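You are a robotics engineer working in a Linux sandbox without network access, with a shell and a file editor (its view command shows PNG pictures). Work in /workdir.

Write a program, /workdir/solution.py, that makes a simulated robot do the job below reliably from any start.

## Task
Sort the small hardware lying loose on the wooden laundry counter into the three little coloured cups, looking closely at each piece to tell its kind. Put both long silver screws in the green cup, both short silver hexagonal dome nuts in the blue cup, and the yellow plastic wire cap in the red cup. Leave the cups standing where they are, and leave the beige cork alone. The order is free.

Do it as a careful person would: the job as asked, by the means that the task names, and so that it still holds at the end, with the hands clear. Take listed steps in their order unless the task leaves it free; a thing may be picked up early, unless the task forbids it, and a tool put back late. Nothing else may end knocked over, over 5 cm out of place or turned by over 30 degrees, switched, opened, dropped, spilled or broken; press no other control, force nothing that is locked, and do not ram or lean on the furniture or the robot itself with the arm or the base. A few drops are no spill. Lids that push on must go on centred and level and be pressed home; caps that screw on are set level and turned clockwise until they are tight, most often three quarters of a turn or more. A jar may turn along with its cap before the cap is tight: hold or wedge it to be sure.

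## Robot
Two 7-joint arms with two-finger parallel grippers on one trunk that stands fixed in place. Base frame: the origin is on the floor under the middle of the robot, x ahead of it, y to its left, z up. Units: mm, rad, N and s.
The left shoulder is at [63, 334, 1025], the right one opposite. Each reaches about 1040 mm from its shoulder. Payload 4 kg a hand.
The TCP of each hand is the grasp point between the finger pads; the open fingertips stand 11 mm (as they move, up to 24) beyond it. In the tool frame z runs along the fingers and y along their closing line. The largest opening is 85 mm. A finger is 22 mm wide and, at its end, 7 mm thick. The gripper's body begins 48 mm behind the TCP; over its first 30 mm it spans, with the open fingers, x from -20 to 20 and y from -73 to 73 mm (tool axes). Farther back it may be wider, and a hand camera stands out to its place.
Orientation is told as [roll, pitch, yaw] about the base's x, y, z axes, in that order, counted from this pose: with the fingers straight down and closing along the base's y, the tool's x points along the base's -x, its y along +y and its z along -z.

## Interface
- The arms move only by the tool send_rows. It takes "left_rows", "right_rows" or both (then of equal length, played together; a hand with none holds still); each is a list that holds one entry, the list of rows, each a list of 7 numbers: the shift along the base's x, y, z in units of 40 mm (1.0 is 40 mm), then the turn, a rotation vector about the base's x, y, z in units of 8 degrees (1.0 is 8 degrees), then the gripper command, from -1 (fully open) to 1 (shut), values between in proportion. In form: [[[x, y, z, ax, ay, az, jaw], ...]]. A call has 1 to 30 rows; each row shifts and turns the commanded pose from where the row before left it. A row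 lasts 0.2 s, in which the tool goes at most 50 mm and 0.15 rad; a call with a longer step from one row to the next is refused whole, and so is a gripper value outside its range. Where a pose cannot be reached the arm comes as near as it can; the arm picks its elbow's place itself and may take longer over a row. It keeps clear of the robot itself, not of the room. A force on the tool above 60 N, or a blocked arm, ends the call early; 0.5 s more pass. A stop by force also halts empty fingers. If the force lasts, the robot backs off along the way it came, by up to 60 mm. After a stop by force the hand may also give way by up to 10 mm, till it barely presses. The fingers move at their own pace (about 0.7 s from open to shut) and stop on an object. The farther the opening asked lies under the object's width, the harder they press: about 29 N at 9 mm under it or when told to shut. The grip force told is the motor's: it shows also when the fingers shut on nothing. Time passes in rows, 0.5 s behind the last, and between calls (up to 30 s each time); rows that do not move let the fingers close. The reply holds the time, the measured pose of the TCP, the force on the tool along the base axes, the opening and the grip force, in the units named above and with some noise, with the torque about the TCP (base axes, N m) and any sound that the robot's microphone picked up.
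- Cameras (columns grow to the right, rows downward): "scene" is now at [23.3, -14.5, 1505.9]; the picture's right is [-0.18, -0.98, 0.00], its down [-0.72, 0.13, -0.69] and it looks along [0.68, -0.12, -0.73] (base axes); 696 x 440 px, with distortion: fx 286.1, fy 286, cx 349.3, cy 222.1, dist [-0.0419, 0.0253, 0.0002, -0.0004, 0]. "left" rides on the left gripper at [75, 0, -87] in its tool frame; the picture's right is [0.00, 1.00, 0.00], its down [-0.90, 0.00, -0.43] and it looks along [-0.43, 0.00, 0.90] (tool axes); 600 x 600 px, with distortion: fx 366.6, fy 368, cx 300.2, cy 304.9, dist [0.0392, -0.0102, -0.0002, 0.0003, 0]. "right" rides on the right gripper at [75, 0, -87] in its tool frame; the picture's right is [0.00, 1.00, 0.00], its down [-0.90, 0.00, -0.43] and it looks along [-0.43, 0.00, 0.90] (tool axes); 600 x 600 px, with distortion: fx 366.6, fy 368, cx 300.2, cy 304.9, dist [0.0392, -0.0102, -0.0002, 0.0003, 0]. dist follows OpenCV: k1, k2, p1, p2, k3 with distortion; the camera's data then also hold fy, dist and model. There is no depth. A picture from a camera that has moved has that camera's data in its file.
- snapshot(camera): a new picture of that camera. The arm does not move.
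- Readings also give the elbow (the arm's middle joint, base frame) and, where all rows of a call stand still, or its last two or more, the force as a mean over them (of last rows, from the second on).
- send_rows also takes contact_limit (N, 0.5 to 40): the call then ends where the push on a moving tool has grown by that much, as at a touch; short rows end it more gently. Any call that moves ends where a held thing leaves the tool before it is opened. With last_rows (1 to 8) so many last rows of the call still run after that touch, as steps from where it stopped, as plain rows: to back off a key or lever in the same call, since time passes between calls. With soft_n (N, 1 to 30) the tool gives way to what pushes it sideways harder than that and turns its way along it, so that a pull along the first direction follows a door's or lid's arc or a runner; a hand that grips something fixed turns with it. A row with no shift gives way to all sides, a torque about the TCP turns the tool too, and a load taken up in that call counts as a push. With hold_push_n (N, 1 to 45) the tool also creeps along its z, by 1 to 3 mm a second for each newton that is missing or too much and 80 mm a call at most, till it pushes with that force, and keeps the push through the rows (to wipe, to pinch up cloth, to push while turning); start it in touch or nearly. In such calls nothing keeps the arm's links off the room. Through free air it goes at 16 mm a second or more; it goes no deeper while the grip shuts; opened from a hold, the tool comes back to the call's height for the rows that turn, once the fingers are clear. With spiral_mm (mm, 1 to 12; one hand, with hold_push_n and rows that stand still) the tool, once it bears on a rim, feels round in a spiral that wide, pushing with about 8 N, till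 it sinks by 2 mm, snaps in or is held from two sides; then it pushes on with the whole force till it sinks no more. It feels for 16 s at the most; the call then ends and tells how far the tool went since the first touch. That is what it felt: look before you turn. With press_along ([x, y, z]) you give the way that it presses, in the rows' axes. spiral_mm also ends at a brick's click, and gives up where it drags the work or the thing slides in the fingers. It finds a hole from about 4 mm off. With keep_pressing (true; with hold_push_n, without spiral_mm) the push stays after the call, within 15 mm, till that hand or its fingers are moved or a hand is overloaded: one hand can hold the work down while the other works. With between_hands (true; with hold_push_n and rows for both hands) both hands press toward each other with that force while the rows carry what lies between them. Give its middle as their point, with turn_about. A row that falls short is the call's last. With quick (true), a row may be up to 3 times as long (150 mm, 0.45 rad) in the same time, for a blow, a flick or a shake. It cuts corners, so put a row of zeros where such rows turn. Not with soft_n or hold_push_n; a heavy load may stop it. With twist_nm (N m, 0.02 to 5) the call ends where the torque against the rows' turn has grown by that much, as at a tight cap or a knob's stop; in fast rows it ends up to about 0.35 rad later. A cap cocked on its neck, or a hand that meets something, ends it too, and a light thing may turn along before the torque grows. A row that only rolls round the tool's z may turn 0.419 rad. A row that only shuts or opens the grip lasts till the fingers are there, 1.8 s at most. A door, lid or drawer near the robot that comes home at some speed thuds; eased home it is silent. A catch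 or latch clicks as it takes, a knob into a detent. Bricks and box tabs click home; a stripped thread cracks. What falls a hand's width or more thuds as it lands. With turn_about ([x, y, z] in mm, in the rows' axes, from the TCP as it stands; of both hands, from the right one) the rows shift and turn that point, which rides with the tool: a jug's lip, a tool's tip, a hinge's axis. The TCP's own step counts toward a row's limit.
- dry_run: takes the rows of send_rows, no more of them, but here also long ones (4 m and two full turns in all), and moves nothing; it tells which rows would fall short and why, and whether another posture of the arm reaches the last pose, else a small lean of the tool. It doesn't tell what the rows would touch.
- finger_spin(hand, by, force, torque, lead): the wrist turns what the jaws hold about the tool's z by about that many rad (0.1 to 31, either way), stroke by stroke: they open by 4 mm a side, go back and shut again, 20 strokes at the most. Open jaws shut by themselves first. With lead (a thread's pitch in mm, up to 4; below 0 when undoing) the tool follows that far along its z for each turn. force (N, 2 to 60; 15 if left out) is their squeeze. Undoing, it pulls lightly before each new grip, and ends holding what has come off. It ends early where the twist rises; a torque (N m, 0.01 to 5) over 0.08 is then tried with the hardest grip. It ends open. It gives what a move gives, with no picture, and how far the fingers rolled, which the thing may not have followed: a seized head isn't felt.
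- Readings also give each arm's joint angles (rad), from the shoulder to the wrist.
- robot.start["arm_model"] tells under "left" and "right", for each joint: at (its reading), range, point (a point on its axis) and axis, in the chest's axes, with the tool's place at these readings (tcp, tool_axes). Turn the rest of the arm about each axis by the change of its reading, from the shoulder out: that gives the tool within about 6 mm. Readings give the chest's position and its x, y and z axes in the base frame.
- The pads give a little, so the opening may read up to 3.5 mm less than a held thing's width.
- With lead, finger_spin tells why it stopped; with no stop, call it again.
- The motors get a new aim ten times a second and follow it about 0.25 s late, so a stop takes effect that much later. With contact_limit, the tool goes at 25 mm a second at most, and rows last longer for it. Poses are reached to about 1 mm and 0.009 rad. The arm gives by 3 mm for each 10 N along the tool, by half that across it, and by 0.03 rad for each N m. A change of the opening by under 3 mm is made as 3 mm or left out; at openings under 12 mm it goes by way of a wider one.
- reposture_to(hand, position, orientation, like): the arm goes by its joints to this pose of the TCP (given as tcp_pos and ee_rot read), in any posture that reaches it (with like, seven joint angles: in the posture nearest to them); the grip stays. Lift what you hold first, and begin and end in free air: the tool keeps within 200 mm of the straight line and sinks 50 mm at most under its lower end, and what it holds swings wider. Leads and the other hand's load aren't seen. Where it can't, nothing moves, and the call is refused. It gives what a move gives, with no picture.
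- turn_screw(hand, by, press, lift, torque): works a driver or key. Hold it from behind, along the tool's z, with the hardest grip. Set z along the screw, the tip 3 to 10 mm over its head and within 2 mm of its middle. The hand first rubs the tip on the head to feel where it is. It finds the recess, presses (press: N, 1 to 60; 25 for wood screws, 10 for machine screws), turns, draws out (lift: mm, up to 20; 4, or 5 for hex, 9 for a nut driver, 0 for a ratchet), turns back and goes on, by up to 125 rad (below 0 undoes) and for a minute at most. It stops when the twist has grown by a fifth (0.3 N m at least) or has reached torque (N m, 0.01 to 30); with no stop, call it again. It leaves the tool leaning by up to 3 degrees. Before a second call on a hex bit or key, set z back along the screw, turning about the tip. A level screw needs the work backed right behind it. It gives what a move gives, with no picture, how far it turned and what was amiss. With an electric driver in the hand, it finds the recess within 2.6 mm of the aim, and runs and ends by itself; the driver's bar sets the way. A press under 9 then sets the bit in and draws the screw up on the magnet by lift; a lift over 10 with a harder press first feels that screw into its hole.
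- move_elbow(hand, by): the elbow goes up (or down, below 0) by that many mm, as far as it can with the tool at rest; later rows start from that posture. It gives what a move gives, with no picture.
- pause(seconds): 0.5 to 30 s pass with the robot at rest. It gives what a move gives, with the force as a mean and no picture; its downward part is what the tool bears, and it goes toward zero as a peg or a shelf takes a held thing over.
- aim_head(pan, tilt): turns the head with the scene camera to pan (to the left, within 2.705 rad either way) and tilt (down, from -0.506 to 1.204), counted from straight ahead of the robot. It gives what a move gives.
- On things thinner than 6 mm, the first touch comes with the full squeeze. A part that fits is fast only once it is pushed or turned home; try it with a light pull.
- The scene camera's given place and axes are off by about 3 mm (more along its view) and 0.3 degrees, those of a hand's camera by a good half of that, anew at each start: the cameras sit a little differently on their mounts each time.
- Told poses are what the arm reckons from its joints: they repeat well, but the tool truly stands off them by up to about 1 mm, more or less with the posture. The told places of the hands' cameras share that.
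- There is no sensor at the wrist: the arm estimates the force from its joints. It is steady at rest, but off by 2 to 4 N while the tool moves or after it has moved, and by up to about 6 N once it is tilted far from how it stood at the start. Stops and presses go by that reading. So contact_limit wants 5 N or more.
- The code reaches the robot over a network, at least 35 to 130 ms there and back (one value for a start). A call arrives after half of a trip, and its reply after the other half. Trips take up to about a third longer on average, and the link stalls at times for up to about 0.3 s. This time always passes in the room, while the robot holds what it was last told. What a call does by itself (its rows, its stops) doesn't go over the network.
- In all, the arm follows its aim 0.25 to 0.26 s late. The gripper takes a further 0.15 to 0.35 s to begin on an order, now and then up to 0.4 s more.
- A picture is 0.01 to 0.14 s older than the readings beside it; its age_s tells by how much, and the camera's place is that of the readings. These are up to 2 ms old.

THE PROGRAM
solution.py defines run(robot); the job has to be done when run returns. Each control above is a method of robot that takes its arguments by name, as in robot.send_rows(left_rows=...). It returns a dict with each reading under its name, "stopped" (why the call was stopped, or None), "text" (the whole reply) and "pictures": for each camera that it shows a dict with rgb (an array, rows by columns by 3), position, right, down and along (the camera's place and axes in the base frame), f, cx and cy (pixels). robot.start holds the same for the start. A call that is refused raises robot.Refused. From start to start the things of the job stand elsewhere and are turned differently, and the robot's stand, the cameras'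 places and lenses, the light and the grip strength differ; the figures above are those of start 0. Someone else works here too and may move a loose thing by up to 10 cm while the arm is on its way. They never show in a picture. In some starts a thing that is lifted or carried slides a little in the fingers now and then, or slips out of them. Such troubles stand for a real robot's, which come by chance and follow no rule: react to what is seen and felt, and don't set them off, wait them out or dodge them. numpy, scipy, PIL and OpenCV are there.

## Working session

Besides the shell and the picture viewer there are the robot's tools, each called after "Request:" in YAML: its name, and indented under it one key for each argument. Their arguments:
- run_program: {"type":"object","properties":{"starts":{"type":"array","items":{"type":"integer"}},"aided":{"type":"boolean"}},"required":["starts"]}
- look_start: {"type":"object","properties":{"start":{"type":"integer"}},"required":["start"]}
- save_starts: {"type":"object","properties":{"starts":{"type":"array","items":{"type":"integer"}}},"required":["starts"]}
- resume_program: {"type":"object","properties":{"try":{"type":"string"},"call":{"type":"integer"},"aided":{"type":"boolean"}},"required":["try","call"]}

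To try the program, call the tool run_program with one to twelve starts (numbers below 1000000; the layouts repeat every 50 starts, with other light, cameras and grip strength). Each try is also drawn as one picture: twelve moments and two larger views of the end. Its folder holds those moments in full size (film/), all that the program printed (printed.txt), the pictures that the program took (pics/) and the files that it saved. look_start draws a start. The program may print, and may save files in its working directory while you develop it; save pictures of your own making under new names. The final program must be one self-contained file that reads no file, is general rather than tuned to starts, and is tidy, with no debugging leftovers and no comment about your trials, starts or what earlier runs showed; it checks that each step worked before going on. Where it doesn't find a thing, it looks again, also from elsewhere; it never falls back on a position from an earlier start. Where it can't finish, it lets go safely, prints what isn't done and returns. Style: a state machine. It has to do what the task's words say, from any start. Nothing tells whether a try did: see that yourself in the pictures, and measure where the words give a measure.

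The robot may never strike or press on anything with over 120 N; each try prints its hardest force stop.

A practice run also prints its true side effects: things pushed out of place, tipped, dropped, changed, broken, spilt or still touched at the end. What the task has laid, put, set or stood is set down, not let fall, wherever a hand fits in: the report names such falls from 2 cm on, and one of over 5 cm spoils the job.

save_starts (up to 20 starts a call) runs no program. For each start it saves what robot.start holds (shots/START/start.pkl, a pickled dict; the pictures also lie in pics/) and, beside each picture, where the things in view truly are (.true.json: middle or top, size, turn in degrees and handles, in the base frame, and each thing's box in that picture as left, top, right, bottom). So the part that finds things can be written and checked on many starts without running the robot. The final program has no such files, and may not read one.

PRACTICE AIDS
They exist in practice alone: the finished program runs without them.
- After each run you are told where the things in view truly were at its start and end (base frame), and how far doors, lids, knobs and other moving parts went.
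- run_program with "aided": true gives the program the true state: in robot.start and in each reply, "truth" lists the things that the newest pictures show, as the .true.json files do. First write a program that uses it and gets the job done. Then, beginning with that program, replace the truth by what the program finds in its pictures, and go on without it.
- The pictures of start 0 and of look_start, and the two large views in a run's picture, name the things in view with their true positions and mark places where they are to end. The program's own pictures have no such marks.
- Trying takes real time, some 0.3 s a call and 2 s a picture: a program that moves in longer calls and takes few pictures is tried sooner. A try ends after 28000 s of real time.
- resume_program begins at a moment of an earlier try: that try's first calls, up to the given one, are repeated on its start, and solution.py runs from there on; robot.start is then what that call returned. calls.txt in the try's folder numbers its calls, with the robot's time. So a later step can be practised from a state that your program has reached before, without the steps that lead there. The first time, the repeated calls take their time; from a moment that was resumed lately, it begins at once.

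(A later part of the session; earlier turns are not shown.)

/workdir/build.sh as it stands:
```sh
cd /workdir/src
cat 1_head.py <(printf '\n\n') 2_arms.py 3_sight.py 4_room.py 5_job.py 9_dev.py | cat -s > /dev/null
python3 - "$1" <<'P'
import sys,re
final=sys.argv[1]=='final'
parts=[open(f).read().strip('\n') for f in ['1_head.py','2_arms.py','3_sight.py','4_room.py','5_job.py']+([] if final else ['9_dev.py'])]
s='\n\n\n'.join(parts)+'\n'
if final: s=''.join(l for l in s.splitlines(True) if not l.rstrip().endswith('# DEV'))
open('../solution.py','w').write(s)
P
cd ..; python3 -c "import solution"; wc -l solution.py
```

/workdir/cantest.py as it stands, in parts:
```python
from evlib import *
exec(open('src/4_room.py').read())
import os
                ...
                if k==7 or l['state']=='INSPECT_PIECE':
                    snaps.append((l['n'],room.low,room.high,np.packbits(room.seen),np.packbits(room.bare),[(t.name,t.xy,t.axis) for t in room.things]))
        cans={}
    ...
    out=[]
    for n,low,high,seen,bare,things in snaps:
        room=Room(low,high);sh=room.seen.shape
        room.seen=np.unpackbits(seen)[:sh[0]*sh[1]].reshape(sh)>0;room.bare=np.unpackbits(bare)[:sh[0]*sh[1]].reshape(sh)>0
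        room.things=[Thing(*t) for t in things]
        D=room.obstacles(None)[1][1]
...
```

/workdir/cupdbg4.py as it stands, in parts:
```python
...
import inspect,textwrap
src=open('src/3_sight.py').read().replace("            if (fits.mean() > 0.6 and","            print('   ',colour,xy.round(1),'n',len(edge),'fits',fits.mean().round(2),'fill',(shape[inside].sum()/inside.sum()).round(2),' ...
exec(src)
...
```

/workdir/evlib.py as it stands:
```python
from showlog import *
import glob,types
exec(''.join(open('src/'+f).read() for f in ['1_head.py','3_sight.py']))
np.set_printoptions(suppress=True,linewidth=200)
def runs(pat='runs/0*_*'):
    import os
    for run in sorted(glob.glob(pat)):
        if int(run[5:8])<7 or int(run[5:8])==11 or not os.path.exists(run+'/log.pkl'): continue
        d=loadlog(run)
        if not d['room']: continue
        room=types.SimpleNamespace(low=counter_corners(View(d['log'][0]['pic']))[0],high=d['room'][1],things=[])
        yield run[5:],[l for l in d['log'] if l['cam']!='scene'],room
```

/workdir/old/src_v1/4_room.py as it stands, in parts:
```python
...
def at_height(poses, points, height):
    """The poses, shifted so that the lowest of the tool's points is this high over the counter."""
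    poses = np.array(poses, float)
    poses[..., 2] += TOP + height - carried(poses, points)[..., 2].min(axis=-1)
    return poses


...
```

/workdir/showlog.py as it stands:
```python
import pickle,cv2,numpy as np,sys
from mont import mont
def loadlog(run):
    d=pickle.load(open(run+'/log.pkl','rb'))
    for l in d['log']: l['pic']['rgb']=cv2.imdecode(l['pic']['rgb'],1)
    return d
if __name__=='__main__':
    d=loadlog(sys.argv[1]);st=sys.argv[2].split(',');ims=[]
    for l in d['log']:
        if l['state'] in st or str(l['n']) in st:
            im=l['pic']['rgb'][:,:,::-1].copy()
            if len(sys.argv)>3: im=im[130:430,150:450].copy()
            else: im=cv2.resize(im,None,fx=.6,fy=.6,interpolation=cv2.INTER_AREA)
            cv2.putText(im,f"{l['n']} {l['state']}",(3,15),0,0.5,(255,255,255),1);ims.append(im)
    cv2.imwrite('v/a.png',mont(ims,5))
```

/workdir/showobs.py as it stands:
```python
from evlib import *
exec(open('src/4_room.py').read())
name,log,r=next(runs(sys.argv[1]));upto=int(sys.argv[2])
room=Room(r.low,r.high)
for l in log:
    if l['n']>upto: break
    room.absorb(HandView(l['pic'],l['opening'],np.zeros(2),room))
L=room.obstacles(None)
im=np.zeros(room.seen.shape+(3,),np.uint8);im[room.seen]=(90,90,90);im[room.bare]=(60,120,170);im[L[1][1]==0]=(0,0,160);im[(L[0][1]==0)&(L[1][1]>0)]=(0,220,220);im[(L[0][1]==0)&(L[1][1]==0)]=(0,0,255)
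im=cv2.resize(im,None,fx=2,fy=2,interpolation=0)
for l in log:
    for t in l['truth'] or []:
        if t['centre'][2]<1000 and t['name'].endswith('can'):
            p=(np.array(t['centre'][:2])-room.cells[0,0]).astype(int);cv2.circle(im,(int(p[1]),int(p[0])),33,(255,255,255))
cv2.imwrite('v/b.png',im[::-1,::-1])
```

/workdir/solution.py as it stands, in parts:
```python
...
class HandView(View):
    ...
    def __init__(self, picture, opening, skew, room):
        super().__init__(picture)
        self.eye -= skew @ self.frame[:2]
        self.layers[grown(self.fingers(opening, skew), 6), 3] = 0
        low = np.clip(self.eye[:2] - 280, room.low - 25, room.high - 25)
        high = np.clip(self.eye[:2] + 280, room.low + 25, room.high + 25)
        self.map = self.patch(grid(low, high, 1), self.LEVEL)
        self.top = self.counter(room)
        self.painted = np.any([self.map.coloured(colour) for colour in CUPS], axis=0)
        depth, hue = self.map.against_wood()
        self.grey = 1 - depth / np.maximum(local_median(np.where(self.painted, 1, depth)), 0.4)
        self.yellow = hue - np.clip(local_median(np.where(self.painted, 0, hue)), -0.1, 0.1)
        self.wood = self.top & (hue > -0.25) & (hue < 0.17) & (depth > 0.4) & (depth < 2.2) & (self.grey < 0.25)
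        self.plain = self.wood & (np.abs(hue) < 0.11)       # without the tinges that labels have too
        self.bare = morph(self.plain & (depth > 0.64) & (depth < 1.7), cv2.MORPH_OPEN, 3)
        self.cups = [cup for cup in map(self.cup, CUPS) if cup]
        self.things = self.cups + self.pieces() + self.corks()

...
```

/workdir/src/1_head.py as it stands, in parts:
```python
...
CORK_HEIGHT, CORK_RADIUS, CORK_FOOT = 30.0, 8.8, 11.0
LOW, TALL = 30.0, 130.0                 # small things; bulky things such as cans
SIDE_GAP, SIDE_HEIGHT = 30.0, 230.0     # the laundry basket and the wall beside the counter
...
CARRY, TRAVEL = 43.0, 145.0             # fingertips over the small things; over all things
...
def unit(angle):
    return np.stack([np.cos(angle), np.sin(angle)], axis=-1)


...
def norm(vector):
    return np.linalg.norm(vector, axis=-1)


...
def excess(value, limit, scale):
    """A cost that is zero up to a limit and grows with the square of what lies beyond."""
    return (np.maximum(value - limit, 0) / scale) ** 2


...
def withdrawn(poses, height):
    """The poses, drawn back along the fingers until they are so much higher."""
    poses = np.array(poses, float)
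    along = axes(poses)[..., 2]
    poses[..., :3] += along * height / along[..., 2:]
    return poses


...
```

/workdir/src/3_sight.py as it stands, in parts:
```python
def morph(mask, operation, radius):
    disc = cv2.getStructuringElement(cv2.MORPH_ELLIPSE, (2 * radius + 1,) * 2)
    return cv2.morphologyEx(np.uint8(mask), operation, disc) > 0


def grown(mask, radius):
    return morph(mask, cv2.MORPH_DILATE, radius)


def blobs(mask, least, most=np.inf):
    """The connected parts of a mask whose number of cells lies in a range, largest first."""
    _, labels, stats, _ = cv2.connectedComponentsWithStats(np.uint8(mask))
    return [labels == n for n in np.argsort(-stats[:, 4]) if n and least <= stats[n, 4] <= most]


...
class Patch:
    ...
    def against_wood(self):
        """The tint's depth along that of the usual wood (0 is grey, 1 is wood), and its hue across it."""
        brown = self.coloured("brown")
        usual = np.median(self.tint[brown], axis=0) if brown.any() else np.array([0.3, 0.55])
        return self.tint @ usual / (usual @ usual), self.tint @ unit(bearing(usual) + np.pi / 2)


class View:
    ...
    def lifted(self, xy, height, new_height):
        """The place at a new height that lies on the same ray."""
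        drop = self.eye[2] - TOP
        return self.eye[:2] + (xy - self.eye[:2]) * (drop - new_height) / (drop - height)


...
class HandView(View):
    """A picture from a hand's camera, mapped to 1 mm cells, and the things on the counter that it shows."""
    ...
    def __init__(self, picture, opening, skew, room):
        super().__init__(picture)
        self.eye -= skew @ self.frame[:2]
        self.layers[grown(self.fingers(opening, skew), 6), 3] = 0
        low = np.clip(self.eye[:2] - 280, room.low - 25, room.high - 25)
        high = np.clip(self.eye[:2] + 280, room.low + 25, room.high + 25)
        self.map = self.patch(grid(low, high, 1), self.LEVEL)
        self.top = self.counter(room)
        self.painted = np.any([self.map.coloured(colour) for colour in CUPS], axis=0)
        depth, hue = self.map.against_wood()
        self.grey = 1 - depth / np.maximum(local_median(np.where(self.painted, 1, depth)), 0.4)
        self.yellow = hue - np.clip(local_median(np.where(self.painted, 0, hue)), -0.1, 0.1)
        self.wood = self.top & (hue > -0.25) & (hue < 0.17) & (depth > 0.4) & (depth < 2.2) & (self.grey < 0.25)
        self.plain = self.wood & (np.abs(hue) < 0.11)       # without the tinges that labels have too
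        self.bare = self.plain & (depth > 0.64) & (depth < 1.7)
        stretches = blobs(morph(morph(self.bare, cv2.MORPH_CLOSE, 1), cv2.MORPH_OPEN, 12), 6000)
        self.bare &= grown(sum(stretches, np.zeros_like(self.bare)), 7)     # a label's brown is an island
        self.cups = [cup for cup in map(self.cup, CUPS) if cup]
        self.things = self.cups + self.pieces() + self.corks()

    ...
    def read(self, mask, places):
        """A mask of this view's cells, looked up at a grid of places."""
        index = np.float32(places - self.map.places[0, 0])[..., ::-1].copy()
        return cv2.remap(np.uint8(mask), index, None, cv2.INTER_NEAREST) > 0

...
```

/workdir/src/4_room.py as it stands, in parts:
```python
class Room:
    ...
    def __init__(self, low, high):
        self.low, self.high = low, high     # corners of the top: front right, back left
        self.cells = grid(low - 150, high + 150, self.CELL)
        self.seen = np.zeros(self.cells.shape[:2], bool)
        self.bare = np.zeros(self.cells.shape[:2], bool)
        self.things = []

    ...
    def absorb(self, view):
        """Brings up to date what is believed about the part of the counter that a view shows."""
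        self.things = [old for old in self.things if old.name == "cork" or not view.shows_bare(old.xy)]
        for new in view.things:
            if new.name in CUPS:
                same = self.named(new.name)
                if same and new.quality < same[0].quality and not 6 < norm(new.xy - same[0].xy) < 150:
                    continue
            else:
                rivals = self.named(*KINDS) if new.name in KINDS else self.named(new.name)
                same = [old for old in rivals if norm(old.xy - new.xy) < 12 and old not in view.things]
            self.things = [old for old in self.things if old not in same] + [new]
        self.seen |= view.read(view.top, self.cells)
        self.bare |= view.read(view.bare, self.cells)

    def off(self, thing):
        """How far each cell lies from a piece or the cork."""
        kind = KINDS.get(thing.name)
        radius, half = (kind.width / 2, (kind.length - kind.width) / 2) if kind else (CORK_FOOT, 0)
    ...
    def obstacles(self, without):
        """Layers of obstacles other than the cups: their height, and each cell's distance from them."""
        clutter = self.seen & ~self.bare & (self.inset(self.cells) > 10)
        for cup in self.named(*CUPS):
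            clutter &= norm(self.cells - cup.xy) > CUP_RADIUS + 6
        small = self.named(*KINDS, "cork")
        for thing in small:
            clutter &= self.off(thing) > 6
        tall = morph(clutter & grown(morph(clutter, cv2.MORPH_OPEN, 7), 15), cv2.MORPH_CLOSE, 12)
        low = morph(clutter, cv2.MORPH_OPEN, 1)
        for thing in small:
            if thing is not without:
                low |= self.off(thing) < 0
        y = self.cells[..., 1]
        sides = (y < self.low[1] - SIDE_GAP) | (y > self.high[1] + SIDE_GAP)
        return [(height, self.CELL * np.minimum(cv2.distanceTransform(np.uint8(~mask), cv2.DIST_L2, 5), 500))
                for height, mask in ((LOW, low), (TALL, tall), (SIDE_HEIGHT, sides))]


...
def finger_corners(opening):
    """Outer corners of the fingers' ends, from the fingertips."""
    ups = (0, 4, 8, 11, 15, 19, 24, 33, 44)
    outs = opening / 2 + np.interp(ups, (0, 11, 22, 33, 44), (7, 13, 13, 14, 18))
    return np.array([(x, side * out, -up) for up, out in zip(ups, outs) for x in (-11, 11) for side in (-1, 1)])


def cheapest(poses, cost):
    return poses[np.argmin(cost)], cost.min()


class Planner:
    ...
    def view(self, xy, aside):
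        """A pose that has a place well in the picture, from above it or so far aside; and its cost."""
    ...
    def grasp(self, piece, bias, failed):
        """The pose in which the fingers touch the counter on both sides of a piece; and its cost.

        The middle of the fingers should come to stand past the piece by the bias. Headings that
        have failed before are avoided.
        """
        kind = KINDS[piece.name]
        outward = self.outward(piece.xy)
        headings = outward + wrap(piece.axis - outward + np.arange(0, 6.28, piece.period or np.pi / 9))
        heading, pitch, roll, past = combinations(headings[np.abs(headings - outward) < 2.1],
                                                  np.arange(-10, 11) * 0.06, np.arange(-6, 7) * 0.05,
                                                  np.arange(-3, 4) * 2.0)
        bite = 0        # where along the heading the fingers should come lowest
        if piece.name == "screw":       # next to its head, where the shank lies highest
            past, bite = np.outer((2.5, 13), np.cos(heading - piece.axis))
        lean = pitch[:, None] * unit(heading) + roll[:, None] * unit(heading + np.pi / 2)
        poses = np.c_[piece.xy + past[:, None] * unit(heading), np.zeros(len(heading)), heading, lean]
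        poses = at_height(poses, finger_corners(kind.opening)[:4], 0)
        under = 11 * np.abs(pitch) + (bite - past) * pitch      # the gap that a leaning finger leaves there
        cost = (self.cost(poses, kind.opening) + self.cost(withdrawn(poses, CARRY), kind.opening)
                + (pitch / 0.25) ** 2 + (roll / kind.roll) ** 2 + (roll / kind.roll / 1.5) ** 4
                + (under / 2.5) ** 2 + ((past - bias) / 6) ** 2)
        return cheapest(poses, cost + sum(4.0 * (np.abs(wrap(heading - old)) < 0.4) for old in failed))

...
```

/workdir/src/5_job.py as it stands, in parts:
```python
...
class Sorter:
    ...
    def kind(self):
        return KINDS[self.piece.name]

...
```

View /workdir/v/a.png

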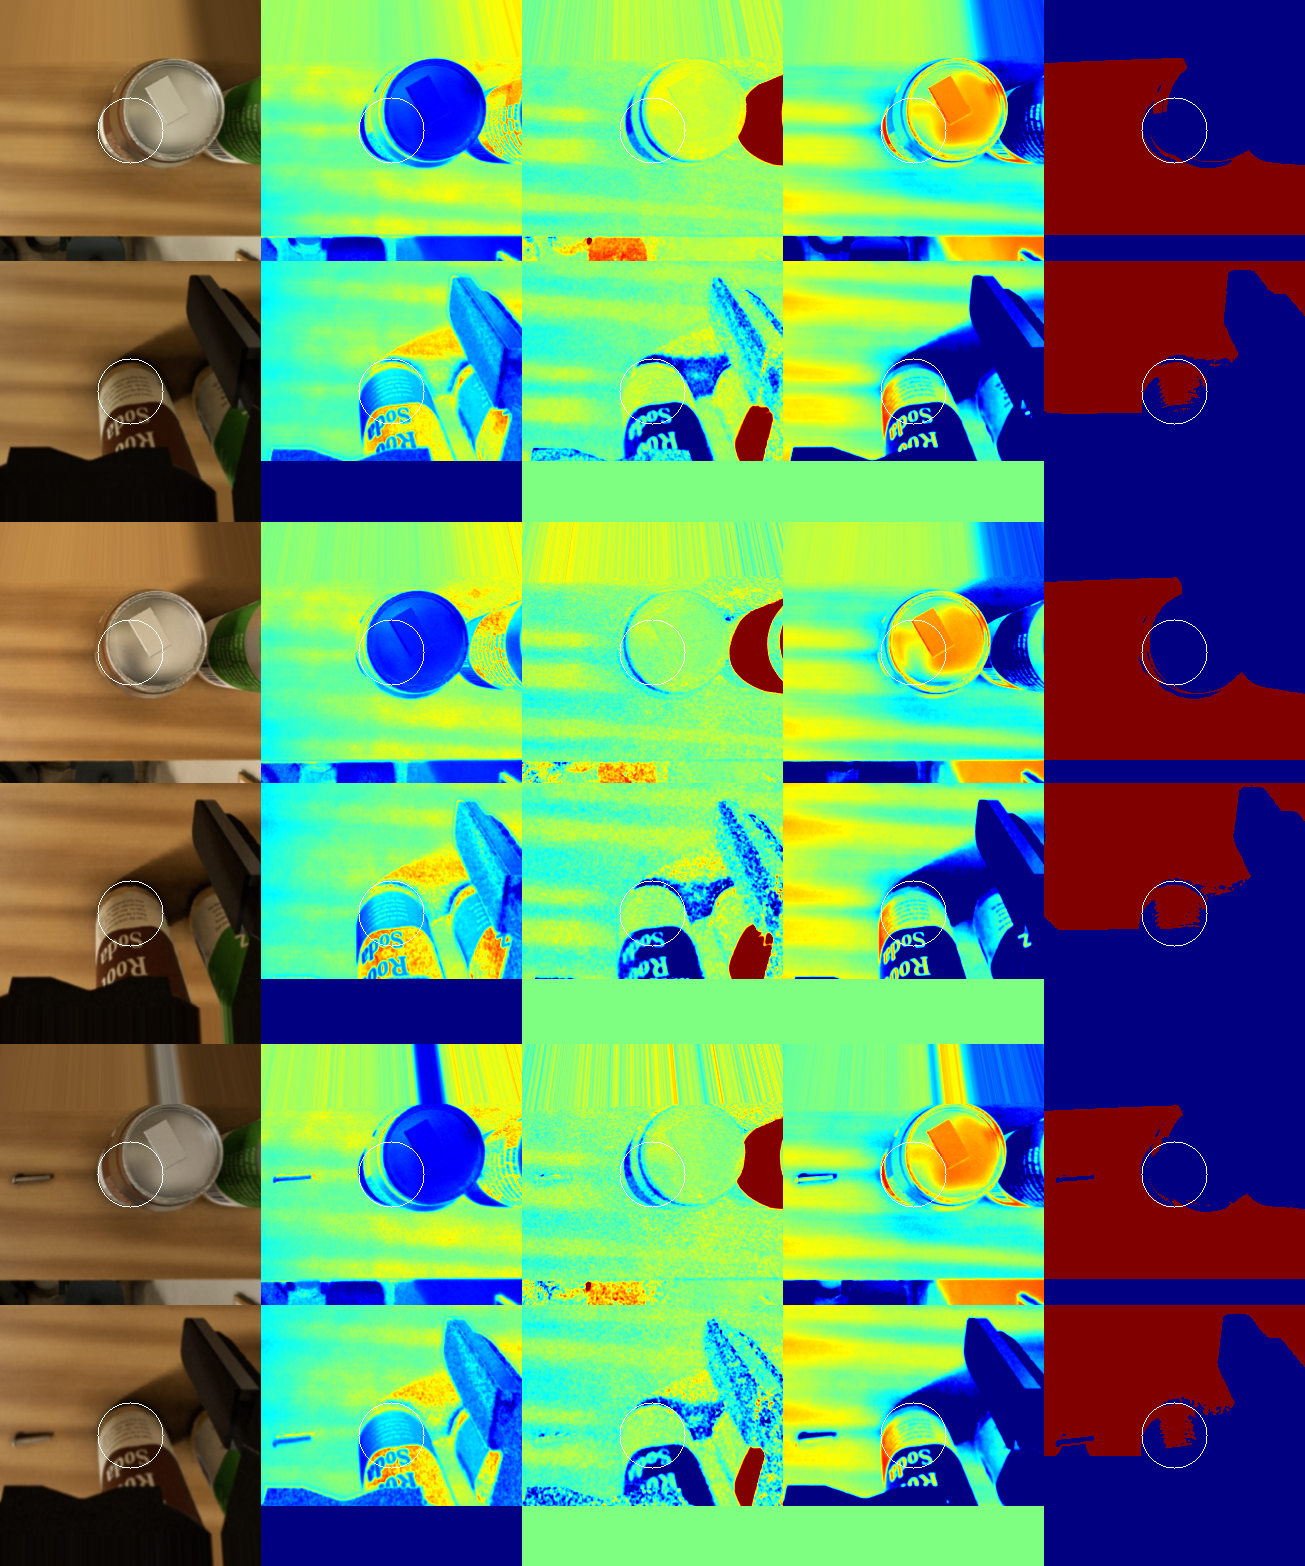

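```bash
cd /workdir && python3 - <<'E'
import re
p='src/3_sight.py';s=open(p).read()
s=s.replace("""        self.bare = self.plain & (depth > 0.64) & (depth < 1.7)
        stretches = blobs(morph(morph(self.bare, cv2.MORPH_CLOSE, 1), cv2.MORPH_OPEN, 12), 6000)
        self.bare &= grown(sum(stretches, np.zeros_like(self.bare)), 7)     # a label's brown is an island
""","""        self.bare = morph(self.plain & (depth > 0.64) & (depth < 1.7), cv2.MORPH_OPEN, 3)
        self.lids = morph(self.top & (np.abs(depth) < 0.55) & (np.abs(hue) < 0.2) & ~self.painted, cv2.MORPH_OPEN, 18)
""")
open(p,'w').write(s)
p='src/4_room.py';s=open(p).read()
s=s.replace("""        self.seen = np.zeros(self.cells.shape[:2], bool)
        self.bare = np.zeros(self.cells.shape[:2], bool)
""","""        # What views have shown of each cell: on the counter's top, and at the height of a can's lid.
        self.seen, self.bare, self.lidded, self.airy = np.zeros((4, *self.cells.shape[:2]), bool)
""")
s=s.replace("""        self.bare |= view.read(view.bare, self.cells)
""","""        self.bare |= view.read(view.bare, self.cells)
        behind = view.lifted(self.cells, CAN_HEIGHT, view.LEVEL)
        self.lidded |= view.read(view.lids, behind)
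        self.airy |= view.read(view.bare, behind)
""")
s=s.replace("""cv2.MORPH_CLOSE, 12)
""","""cv2.MORPH_CLOSE, 12)
        tall |= grown(morph(self.lidded & ~self.airy, cv2.MORPH_OPEN, 3), 5)    # a can's side may look like wood
""")
open(p,'w').write(s)
p='src/1_head.py';s=open(p).read()
s=s.replace("""LOW, TALL =""","""CAN_HEIGHT = 121.0
LOW, TALL =""")
open(p,'w').write(s)
p='cantest.py';s=open(p).read()
s=s.replace("np.packbits(room.bare),","np.packbits(room.bare),np.packbits(room.lidded),np.packbits(room.airy),").replace("seen,bare,things in","seen,bare,lid,air,things in")
s=s.replace("        room.things=[","        room.lidded=np.unpackbits(lid)[:sh[0]*sh[1]].reshape(sh)>0;room.airy=np.unpackbits(air)[:sh[0]*sh[1]].reshape(sh)>0\n        room.things=[")
open(p,'w').write(s)
E
rm -rf cache;  (timeout 560 python3 cantest.py 'runs/016*' > /tmp/c1.txt 2>&1 &) ; timeout 560 python3 cantest.py 'runs/014*' > /tmp/c2.txt 2>&1; sleep 8; cat /tmp/c1.txt /tmp/c2.txt; python3 showobs.py runs/014_start24 40
```

```text
016_start15 ['empty root soda can', 'empty lime fizz can'] [[0, 2], [0, 2], [0, 2], [0, 2], [0, 2], [0, 2], [0, 2], [0, 2]]
016_start25 ['empty root soda can', 'empty lime fizz can'] [[0, 2], [0, 2], [0, 2], [0, 2], [0, 2], [0, 2]]
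016_start26 ['empty root soda can', 'empty lime fizz can'] [[0, 5], [0, 5], [0, 5], [0, 5], [0, 5], [0, 5]]
016_start27 ['empty root soda can', 'empty lime fizz can'] [[0, 2], [0, 2], [0, 2], [0, 2], [0, 2], [0, 2]]
016_start28 ['empty root soda can', 'empty lime fizz can'] [[0, 2], [0, 2], [0, 2], [0, 2], [0, 2], [0, 2]]
016_start29 ['empty root soda can', 'empty lime fizz can'] [[0, 2], [0, 2], [0, 2], [0, 2], [0, 2], [0, 2], [0, 2]]
016_start65 ['empty root soda can', 'empty lime fizz can'] [[0, 4], [0, 4], [0, 4], [0, 4], [0, 4], [0, 4], [0, 4], [0, 4]]
016_start69 ['empty root soda can', 'empty lime fizz can'] [[0, 2], [0, 2], [0, 2], [0, 2], [0, 2], [0, 6]]
014_start15 ['empty root soda can', 'empty lime fizz can'] [[0, 2], [0, 2], [0, 2], [0, 2], [0, 2], [0, 2], [0, 2]]
014_start18 ['empty root soda can', 'empty lime fizz can'] [[0, 2], [0, 2], [0, 2], [0, 2], [0, 2], [0, 2]]
014_start19 ['empty root soda can', 'empty lime fizz can'] [[0, 2], [0, 2], [0, 2], [0, 2], [0, 2], [0, 2], [0, 4], [0, 4]]
014_start20 ['empty root soda can', 'empty lime fizz can'] [[2, 2], [2, 2], [2, 2], [2, 2], [2, 2], [2, 2]]
014_start21 ['empty root soda can', 'empty lime fizz can'] [[0, 4], [0, 4], [0, 4], [0, 4], [0, 4], [0, 4]]
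014_start22 ['empty root soda can', 'empty lime fizz can'] [[0, 0], [0, 0], [0, 0], [0, 0], [0, 0], [0, 0]]
014_start23 ['empty root soda can', 'empty lime fizz can'] [[0, 0], [0, 0], [0, 0], [0, 0], [0, 0], [0, 0], [0, 0]]
014_start24 ['empty root soda can', 'empty lime fizz can'] [[0, 4], [0, 4], [0, 4], [0, 4], [0, 4], [0, 4]]
```

View /workdir/v/b.png

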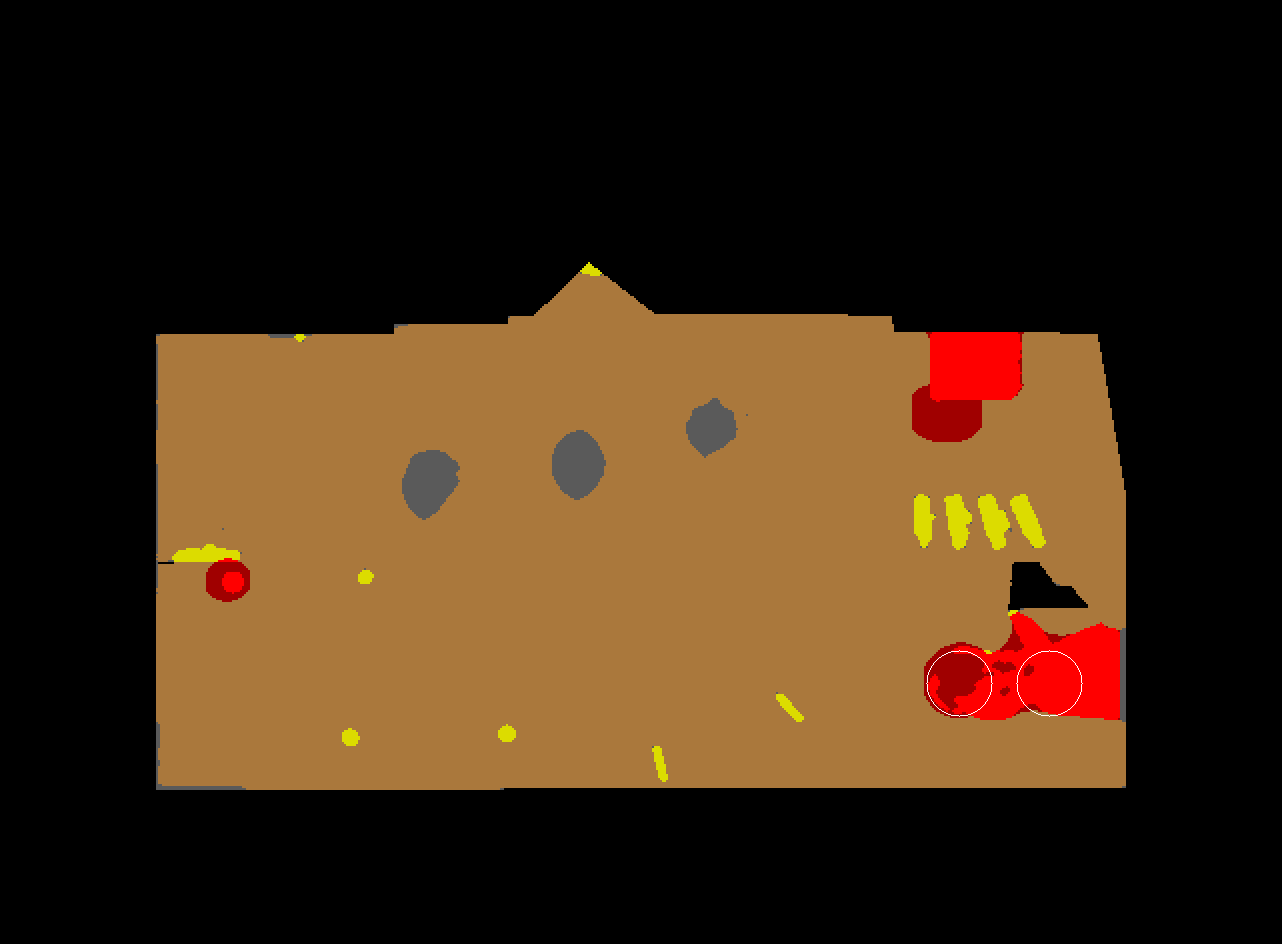

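```bash
cd /workdir && cat > lidtest.py <<'E'
from evlib import *
HandView.cup=lambda s,c:None;HandView.pieces=lambda s:[];HandView.corks=lambda s:[]
for name,log,r in runs(sys.argv[1]):
    cans={}
    for l in log:
        for t in l['truth'] or []:
            if t['centre'][2]<1000 and t['name'].endswith(' can'): cans.setdefault(t['name'],np.array(t['centre'][:2]))
    out=[]
    for l in log:
        if l['state']!='SURVEY': continue
        v=HandView(l['pic'],l['opening'],np.zeros(2),r);depth,hue=v.map.against_wood()
        for b in blobs(v.lids,1):
            xy=v.lifted(v.map.places[b].mean(axis=0),4,121);d=min(norm(xy-c) for c in cans.values())
            out.append((l['n'],'can%d'%d if d<30 else str((xy-r.low).round()),int(b.sum()),np.percentile(depth[b],(50,90)).round(2).tolist()))
    print(name,*out,flush=True)
E
(timeout 560 python3 lidtest.py 'runs/01[26]*' > /tmp/c1.txt 2>&1 &) ; timeout 560 python3 lidtest.py 'runs/01[34]*' > /tmp/c2.txt 2>&1; sleep 8; cat /tmp/c1.txt /tmp/c2.txt
```

```text
012_start0 (6, 'can3', 8198, [0.3, 0.41]) (8, '[374. 183.]', 4267, [0.16, 0.25])
012_start2 (6, 'can0', 7993, [0.28, 0.39]) (8, '[378. 186.]', 6268, [0.15, 0.28]) (20, '[212. 908.]', 1336, [0.42, 0.47])
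012_start4 (6, 'can2', 7818, [0.19, 0.32]) (8, '[380. 182.]', 5509, [0.06, 0.16]) (20, '[220. 886.]', 3087, [0.43, 0.52])
012_start5 (6, 'can1', 7532, [0.22, 0.35]) (8, '[379. 188.]', 5847, [0.09, 0.21]) (8, '[253. 329.]', 1260, [0.39, 0.49]) (20, '[219. 887.]', 4012, [0.42, 0.5])
012_start6 (6, 'can2', 7604, [0.22, 0.34]) (6, 'can21', 1483, [0.19, 0.22]) (8, '[377. 193.]', 6570, [0.08, 0.2]) (8, '[252. 330.]', 2948, [0.39, 0.49]) (20, '[217. 902.]', 4427, [0.42, 0.5]) (22, '[ 51. 913.]', 1308, [0.43, 0.49])
012_start7 (6, 'can2', 7903, [0.31, 0.41]) (8, '[385. 186.]', 7123, [0.17, 0.27])
012_start8 (6, 'can2', 8230, [0.31, 0.42]) (8, '[377. 183.]', 5161, [0.18, 0.28])
012_start9 (6, 'can0', 7954, [0.26, 0.38]) (8, '[379. 190.]', 6250, [0.11, 0.25]) (20, '[213. 911.]', 1524, [0.41, 0.47])
016_start15 (6, 'can1', 8022, [0.22, 0.34]) (8, '[378. 186.]', 6135, [0.08, 0.2])
016_start25 (6, 'can1', 7786, [0.24, 0.35]) (8, '[379. 188.]', 6082, [0.12, 0.23]) (10, '[257. 535.]', 2217, [0.4, 0.5])
016_start26 (6, 'can2', 8153, [0.27, 0.39]) (8, '[380. 185.]', 5694, [0.13, 0.24]) (20, '[210. 894.]', 1670, [0.38, 0.51])
016_start27 (6, 'can1', 7778, [0.27, 0.37]) (8, '[378. 189.]', 6323, [0.14, 0.25]) (10, '[250. 541.]', 1462, [0.39, 0.48]) (18, '[213. 902.]', 1195, [0.39, 0.46])
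016_start28 (6, 'can2', 8685, [0.17, 0.29]) (8, '[383. 188.]', 8372, [0.04, 0.17]) (10, '[255. 545.]', 2190, [0.42, 0.5]) (16, '[461. 658.]', 3303, [0.02, 0.29])
016_start29 (6, 'can1', 7878, [0.24, 0.37]) (8, '[384. 191.]', 7099, [0.1, 0.22])
016_start65 (6, 'can1', 7731, [0.33, 0.42]) (8, '[371. 188.]', 3679, [0.19, 0.26]) (20, '[212. 908.]', 1100, [0.4, 0.46])
016_start69 (6, 'can0', 8173, [0.22, 0.34]) (8, '[383. 190.]', 8167, [0.09, 0.21]) (16, '[460. 663.]', 3266, [0.05, 0.3])
013_start1 (6, 'can1', 8101, [0.19, 0.32]) (8, '[379. 187.]', 6303, [0.06, 0.18]) (20, '[212. 904.]', 1365, [0.41, 0.48])
013_start11 (6, 'can1', 7813, [0.26, 0.37]) (8, '[376. 185.]', 5391, [0.13, 0.24])
013_start12 (6, 'can0', 7804, [0.18, 0.32]) (6, 'can19', 1049, [0.14, 0.17]) (8, '[377. 192.]', 6344, [0.03, 0.17]) (8, '[253. 328.]', 3269, [0.38, 0.49]) (20, '[ 51. 912.]', 1356, [0.42, 0.52])
013_start13 (6, 'can0', 8262, [0.23, 0.36]) (8, '[379. 188.]', 5767, [0.09, 0.21]) (20, '[222. 889.]', 4685, [0.41, 0.5]) (22, '[ 52. 906.]', 1086, [0.39, 0.47])
013_start14 (6, 'can2', 7825, [0.19, 0.32]) (6, 'can13', 4455, [0.18, 0.23]) (8, '[378. 199.]', 6233, [0.04, 0.18])
013_start15 (6, 'can1', 8099, [0.22, 0.34]) (8, '[378. 186.]', 6102, [0.08, 0.2]) (20, '[211. 901.]', 1171, [0.41, 0.46])
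013_start16 (6, 'can1', 8311, [0.22, 0.34]) (8, '[377. 182.]', 6625, [0.1, 0.21]) (10, '[255. 537.]', 2782, [0.38, 0.47]) (20, '[215. 898.]', 1906, [0.4, 0.49])
013_start17 (6, 'can2', 8092, [0.33, 0.44]) (6, 'can12', 2332, [0.31, 0.34]) (8, '[378. 193.]', 5155, [0.2, 0.29]) (20, '[219. 901.]', 3355, [0.43, 0.51])
014_start15 (6, 'can1', 8032, [0.22, 0.34]) (8, '[379. 184.]', 6164, [0.08, 0.2])
014_start18 (6, 'can2', 8030, [0.06, 0.21]) (8, '[259. 327.]', 5127, [0.4, 0.5]) (8, '[374. 188.]', 3553, [-0.08, 0.0]) (10, '[254. 522.]', 2012, [0.29, 0.42]) (12, '[ 54. 518.]', 1049, [0.38, 0.46]) (20, '[ 54. 906.]', 1049, [0.42, 0.51])
014_start19 (6, 'can1', 7947, [0.26, 0.37]) (8, '[385. 192.]', 8001, [0.13, 0.25]) (16, '[451. 658.]', 1278, [0.1, 0.24])
014_start20 (6, 'can1', 7682, [0.33, 0.42]) (6, 'can17', 1672, [0.31, 0.34]) (8, '[371. 194.]', 3885, [0.19, 0.29])
014_start21 (6, 'can2', 8289, [0.2, 0.33]) (8, '[379. 185.]', 6027, [0.07, 0.19]) (8, '[248. 331.]', 1769, [0.39, 0.51]) (10, '[263. 539.]', 1627, [0.4, 0.48]) (20, '[210. 895.]', 1441, [0.39, 0.51])
014_start22 (6, 'can2', 8042, [0.27, 0.39]) (8, '[376. 188.]', 5694, [0.13, 0.27])
014_start23 (6, 'can2', 7796, [0.26, 0.37]) (8, '[376. 191.]', 5958, [0.11, 0.24])
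014_start24 (6, 'can2', 8168, [0.29, 0.41]) (8, '[381. 184.]', 5695, [0.16, 0.29]) (10, '[254. 541.]', 1497, [0.41, 0.51]) (20, '[213. 903.]', 1473, [0.39, 0.47])
```

```bash
cd /workdir && python3 - <<'E'
p='src/3_sight.py';s=open(p).read()
s=s.replace("""        self.lids = morph(self.top & (np.abs(depth) < 0.55) & (np.abs(hue) < 0.2) & ~self.painted, cv2.MORPH_OPEN, 18)
""","""        pale = self.top & (np.abs(depth) < 0.5) & (np.abs(hue) < 0.2) & ~self.painted
        self.lids = sum(blobs(morph(pale, cv2.MORPH_OPEN, 12), 5500), np.zeros_like(pale))
""")
open(p,'w').write(s)
p='src/4_room.py';s=open(p).read()
old=s[s.index("        bite = 0 "):s.index("        return cheapest(poses, cost + sum(4.0")]
new='''        lowest, slack = 0, 0    # where along the heading the fingers should come lowest; a poor bite's cost
        if piece.name == "screw":       # the shank lies highest next to the head, and sinks towards the tip
            ahead = np.cos(heading - piece.axis)
            past, lowest = 2.5 * ahead, 13 * ahead
            slack = excess(1.6, np.clip(3.9 - 22 * pitch * ahead, 2.4, 3.9) - 9.4 * np.abs(roll), 0.25)
        lean = pitch[:, None] * unit(heading) + roll[:, None] * unit(heading + np.pi / 2)
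        poses = np.c_[piece.xy + past[:, None] * unit(heading), np.zeros(len(heading)), heading, lean]
        poses = at_height(poses, finger_corners(kind.opening)[:4], 0)
        under = 11 * np.abs(pitch) + (lowest - past) * pitch    # the gap that a leaning finger leaves there
        cost = (self.cost(poses, kind.opening) + self.cost(withdrawn(poses, CARRY), kind.opening)
                + (pitch / 0.25) ** 2 + (roll / kind.roll) ** 2 + (roll / kind.roll / 1.5) ** 4
                + (under / 2.5) ** 2 + ((past - bias) / 6) ** 2 + slack)
'''
s=s.replace(old,new)
open(p,'w').write(s)
E
(timeout 560 python3 lidtest.py 'runs/01[26]*' > /tmp/c1.txt 2>&1 &) ; timeout 560 python3 lidtest.py 'runs/01[34]*' > /tmp/c2.txt 2>&1; sleep 8; cat /tmp/c1.txt /tmp/c2.txt; bash build.sh dev
```

```text
012_start0 (6, 'can3', 7923, [0.3, 0.4])
012_start2 (6, 'can1', 7977, [0.28, 0.38]) (8, '[378. 186.]', 6297, [0.15, 0.25])
012_start4 (6, 'can2', 7796, [0.19, 0.31]) (8, '[380. 182.]', 5659, [0.06, 0.17])
012_start5 (6, 'can1', 7505, [0.22, 0.35]) (8, '[379. 188.]', 5915, [0.09, 0.2])
012_start6 (6, 'can2', 7491, [0.22, 0.33]) (8, '[377. 193.]', 6668, [0.08, 0.2])
012_start7 (6, 'can2', 7805, [0.31, 0.41]) (8, '[390. 186.]', 8899, [0.17, 0.29])
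012_start8 (6, 'can3', 7790, [0.31, 0.4])
012_start9 (6, 'can0', 7914, [0.25, 0.37]) (8, '[379. 190.]', 6353, [0.11, 0.25])
016_start15 (6, 'can1', 8014, [0.22, 0.34]) (8, '[378. 185.]', 6222, [0.08, 0.19])
016_start25 (6, 'can1', 7759, [0.24, 0.35]) (8, '[378. 188.]', 6129, [0.12, 0.23])
016_start26 (6, 'can2', 8133, [0.27, 0.39]) (8, '[380. 185.]', 5824, [0.13, 0.24])
016_start27 (6, 'can1', 7720, [0.26, 0.37]) (8, '[378. 189.]', 6431, [0.14, 0.25])
016_start28 (6, 'can2', 8615, [0.17, 0.28]) (8, '[388. 189.]', 10279, [0.03, 0.17])
016_start29 (6, 'can1', 7824, [0.24, 0.37]) (8, '[385. 192.]', 7417, [0.1, 0.22])
016_start65 (6, 'can2', 7339, [0.33, 0.41])
016_start69 (6, 'can0', 8128, [0.22, 0.34]) (8, '[388. 190.]', 10065, [0.09, 0.21])
013_start1 (6, 'can1', 8077, [0.19, 0.32]) (8, '[379. 187.]', 6456, [0.06, 0.18])
013_start11 (6, 'can1', 7792, [0.26, 0.37]) (8, '[377. 187.]', 6233, [0.13, 0.24])
013_start12 (6, 'can0', 7752, [0.18, 0.31]) (8, '[377. 192.]', 6515, [0.03, 0.18])
013_start13 (6, 'can0', 8222, [0.23, 0.35]) (8, '[379. 188.]', 5905, [0.09, 0.21])
013_start14 (6, 'can2', 7770, [0.19, 0.32]) (8, '[378. 199.]', 6404, [0.04, 0.19])
013_start15 (6, 'can1', 8087, [0.22, 0.34]) (8, '[378. 186.]', 6239, [0.08, 0.2])
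013_start16 (6, 'can1', 8254, [0.22, 0.33]) (8, '[377. 182.]', 6762, [0.1, 0.21])
013_start17 (6, 'can4', 7483, [0.32, 0.41])
014_start15 (6, 'can1', 8023, [0.22, 0.34]) (8, '[379. 185.]', 6274, [0.08, 0.2])
014_start18 (6, 'can2', 8032, [0.06, 0.21])
014_start19 (6, 'can1', 7900, [0.26, 0.36]) (8, '[390. 192.]', 9915, [0.13, 0.25])
014_start20 (6, 'can1', 7286, [0.32, 0.4])
014_start21 (6, 'can2', 8294, [0.2, 0.32]) (8, '[379. 185.]', 6166, [0.07, 0.19])
014_start22 (6, 'can2', 7972, [0.27, 0.39]) (8, '[377. 189.]', 6310, [0.13, 0.24])
014_start23 (6, 'can2', 7751, [0.26, 0.37]) (8, '[376. 191.]', 6122, [0.11, 0.25])
014_start24 (6, 'can2', 7964, [0.29, 0.4])
1176 solution.py
```

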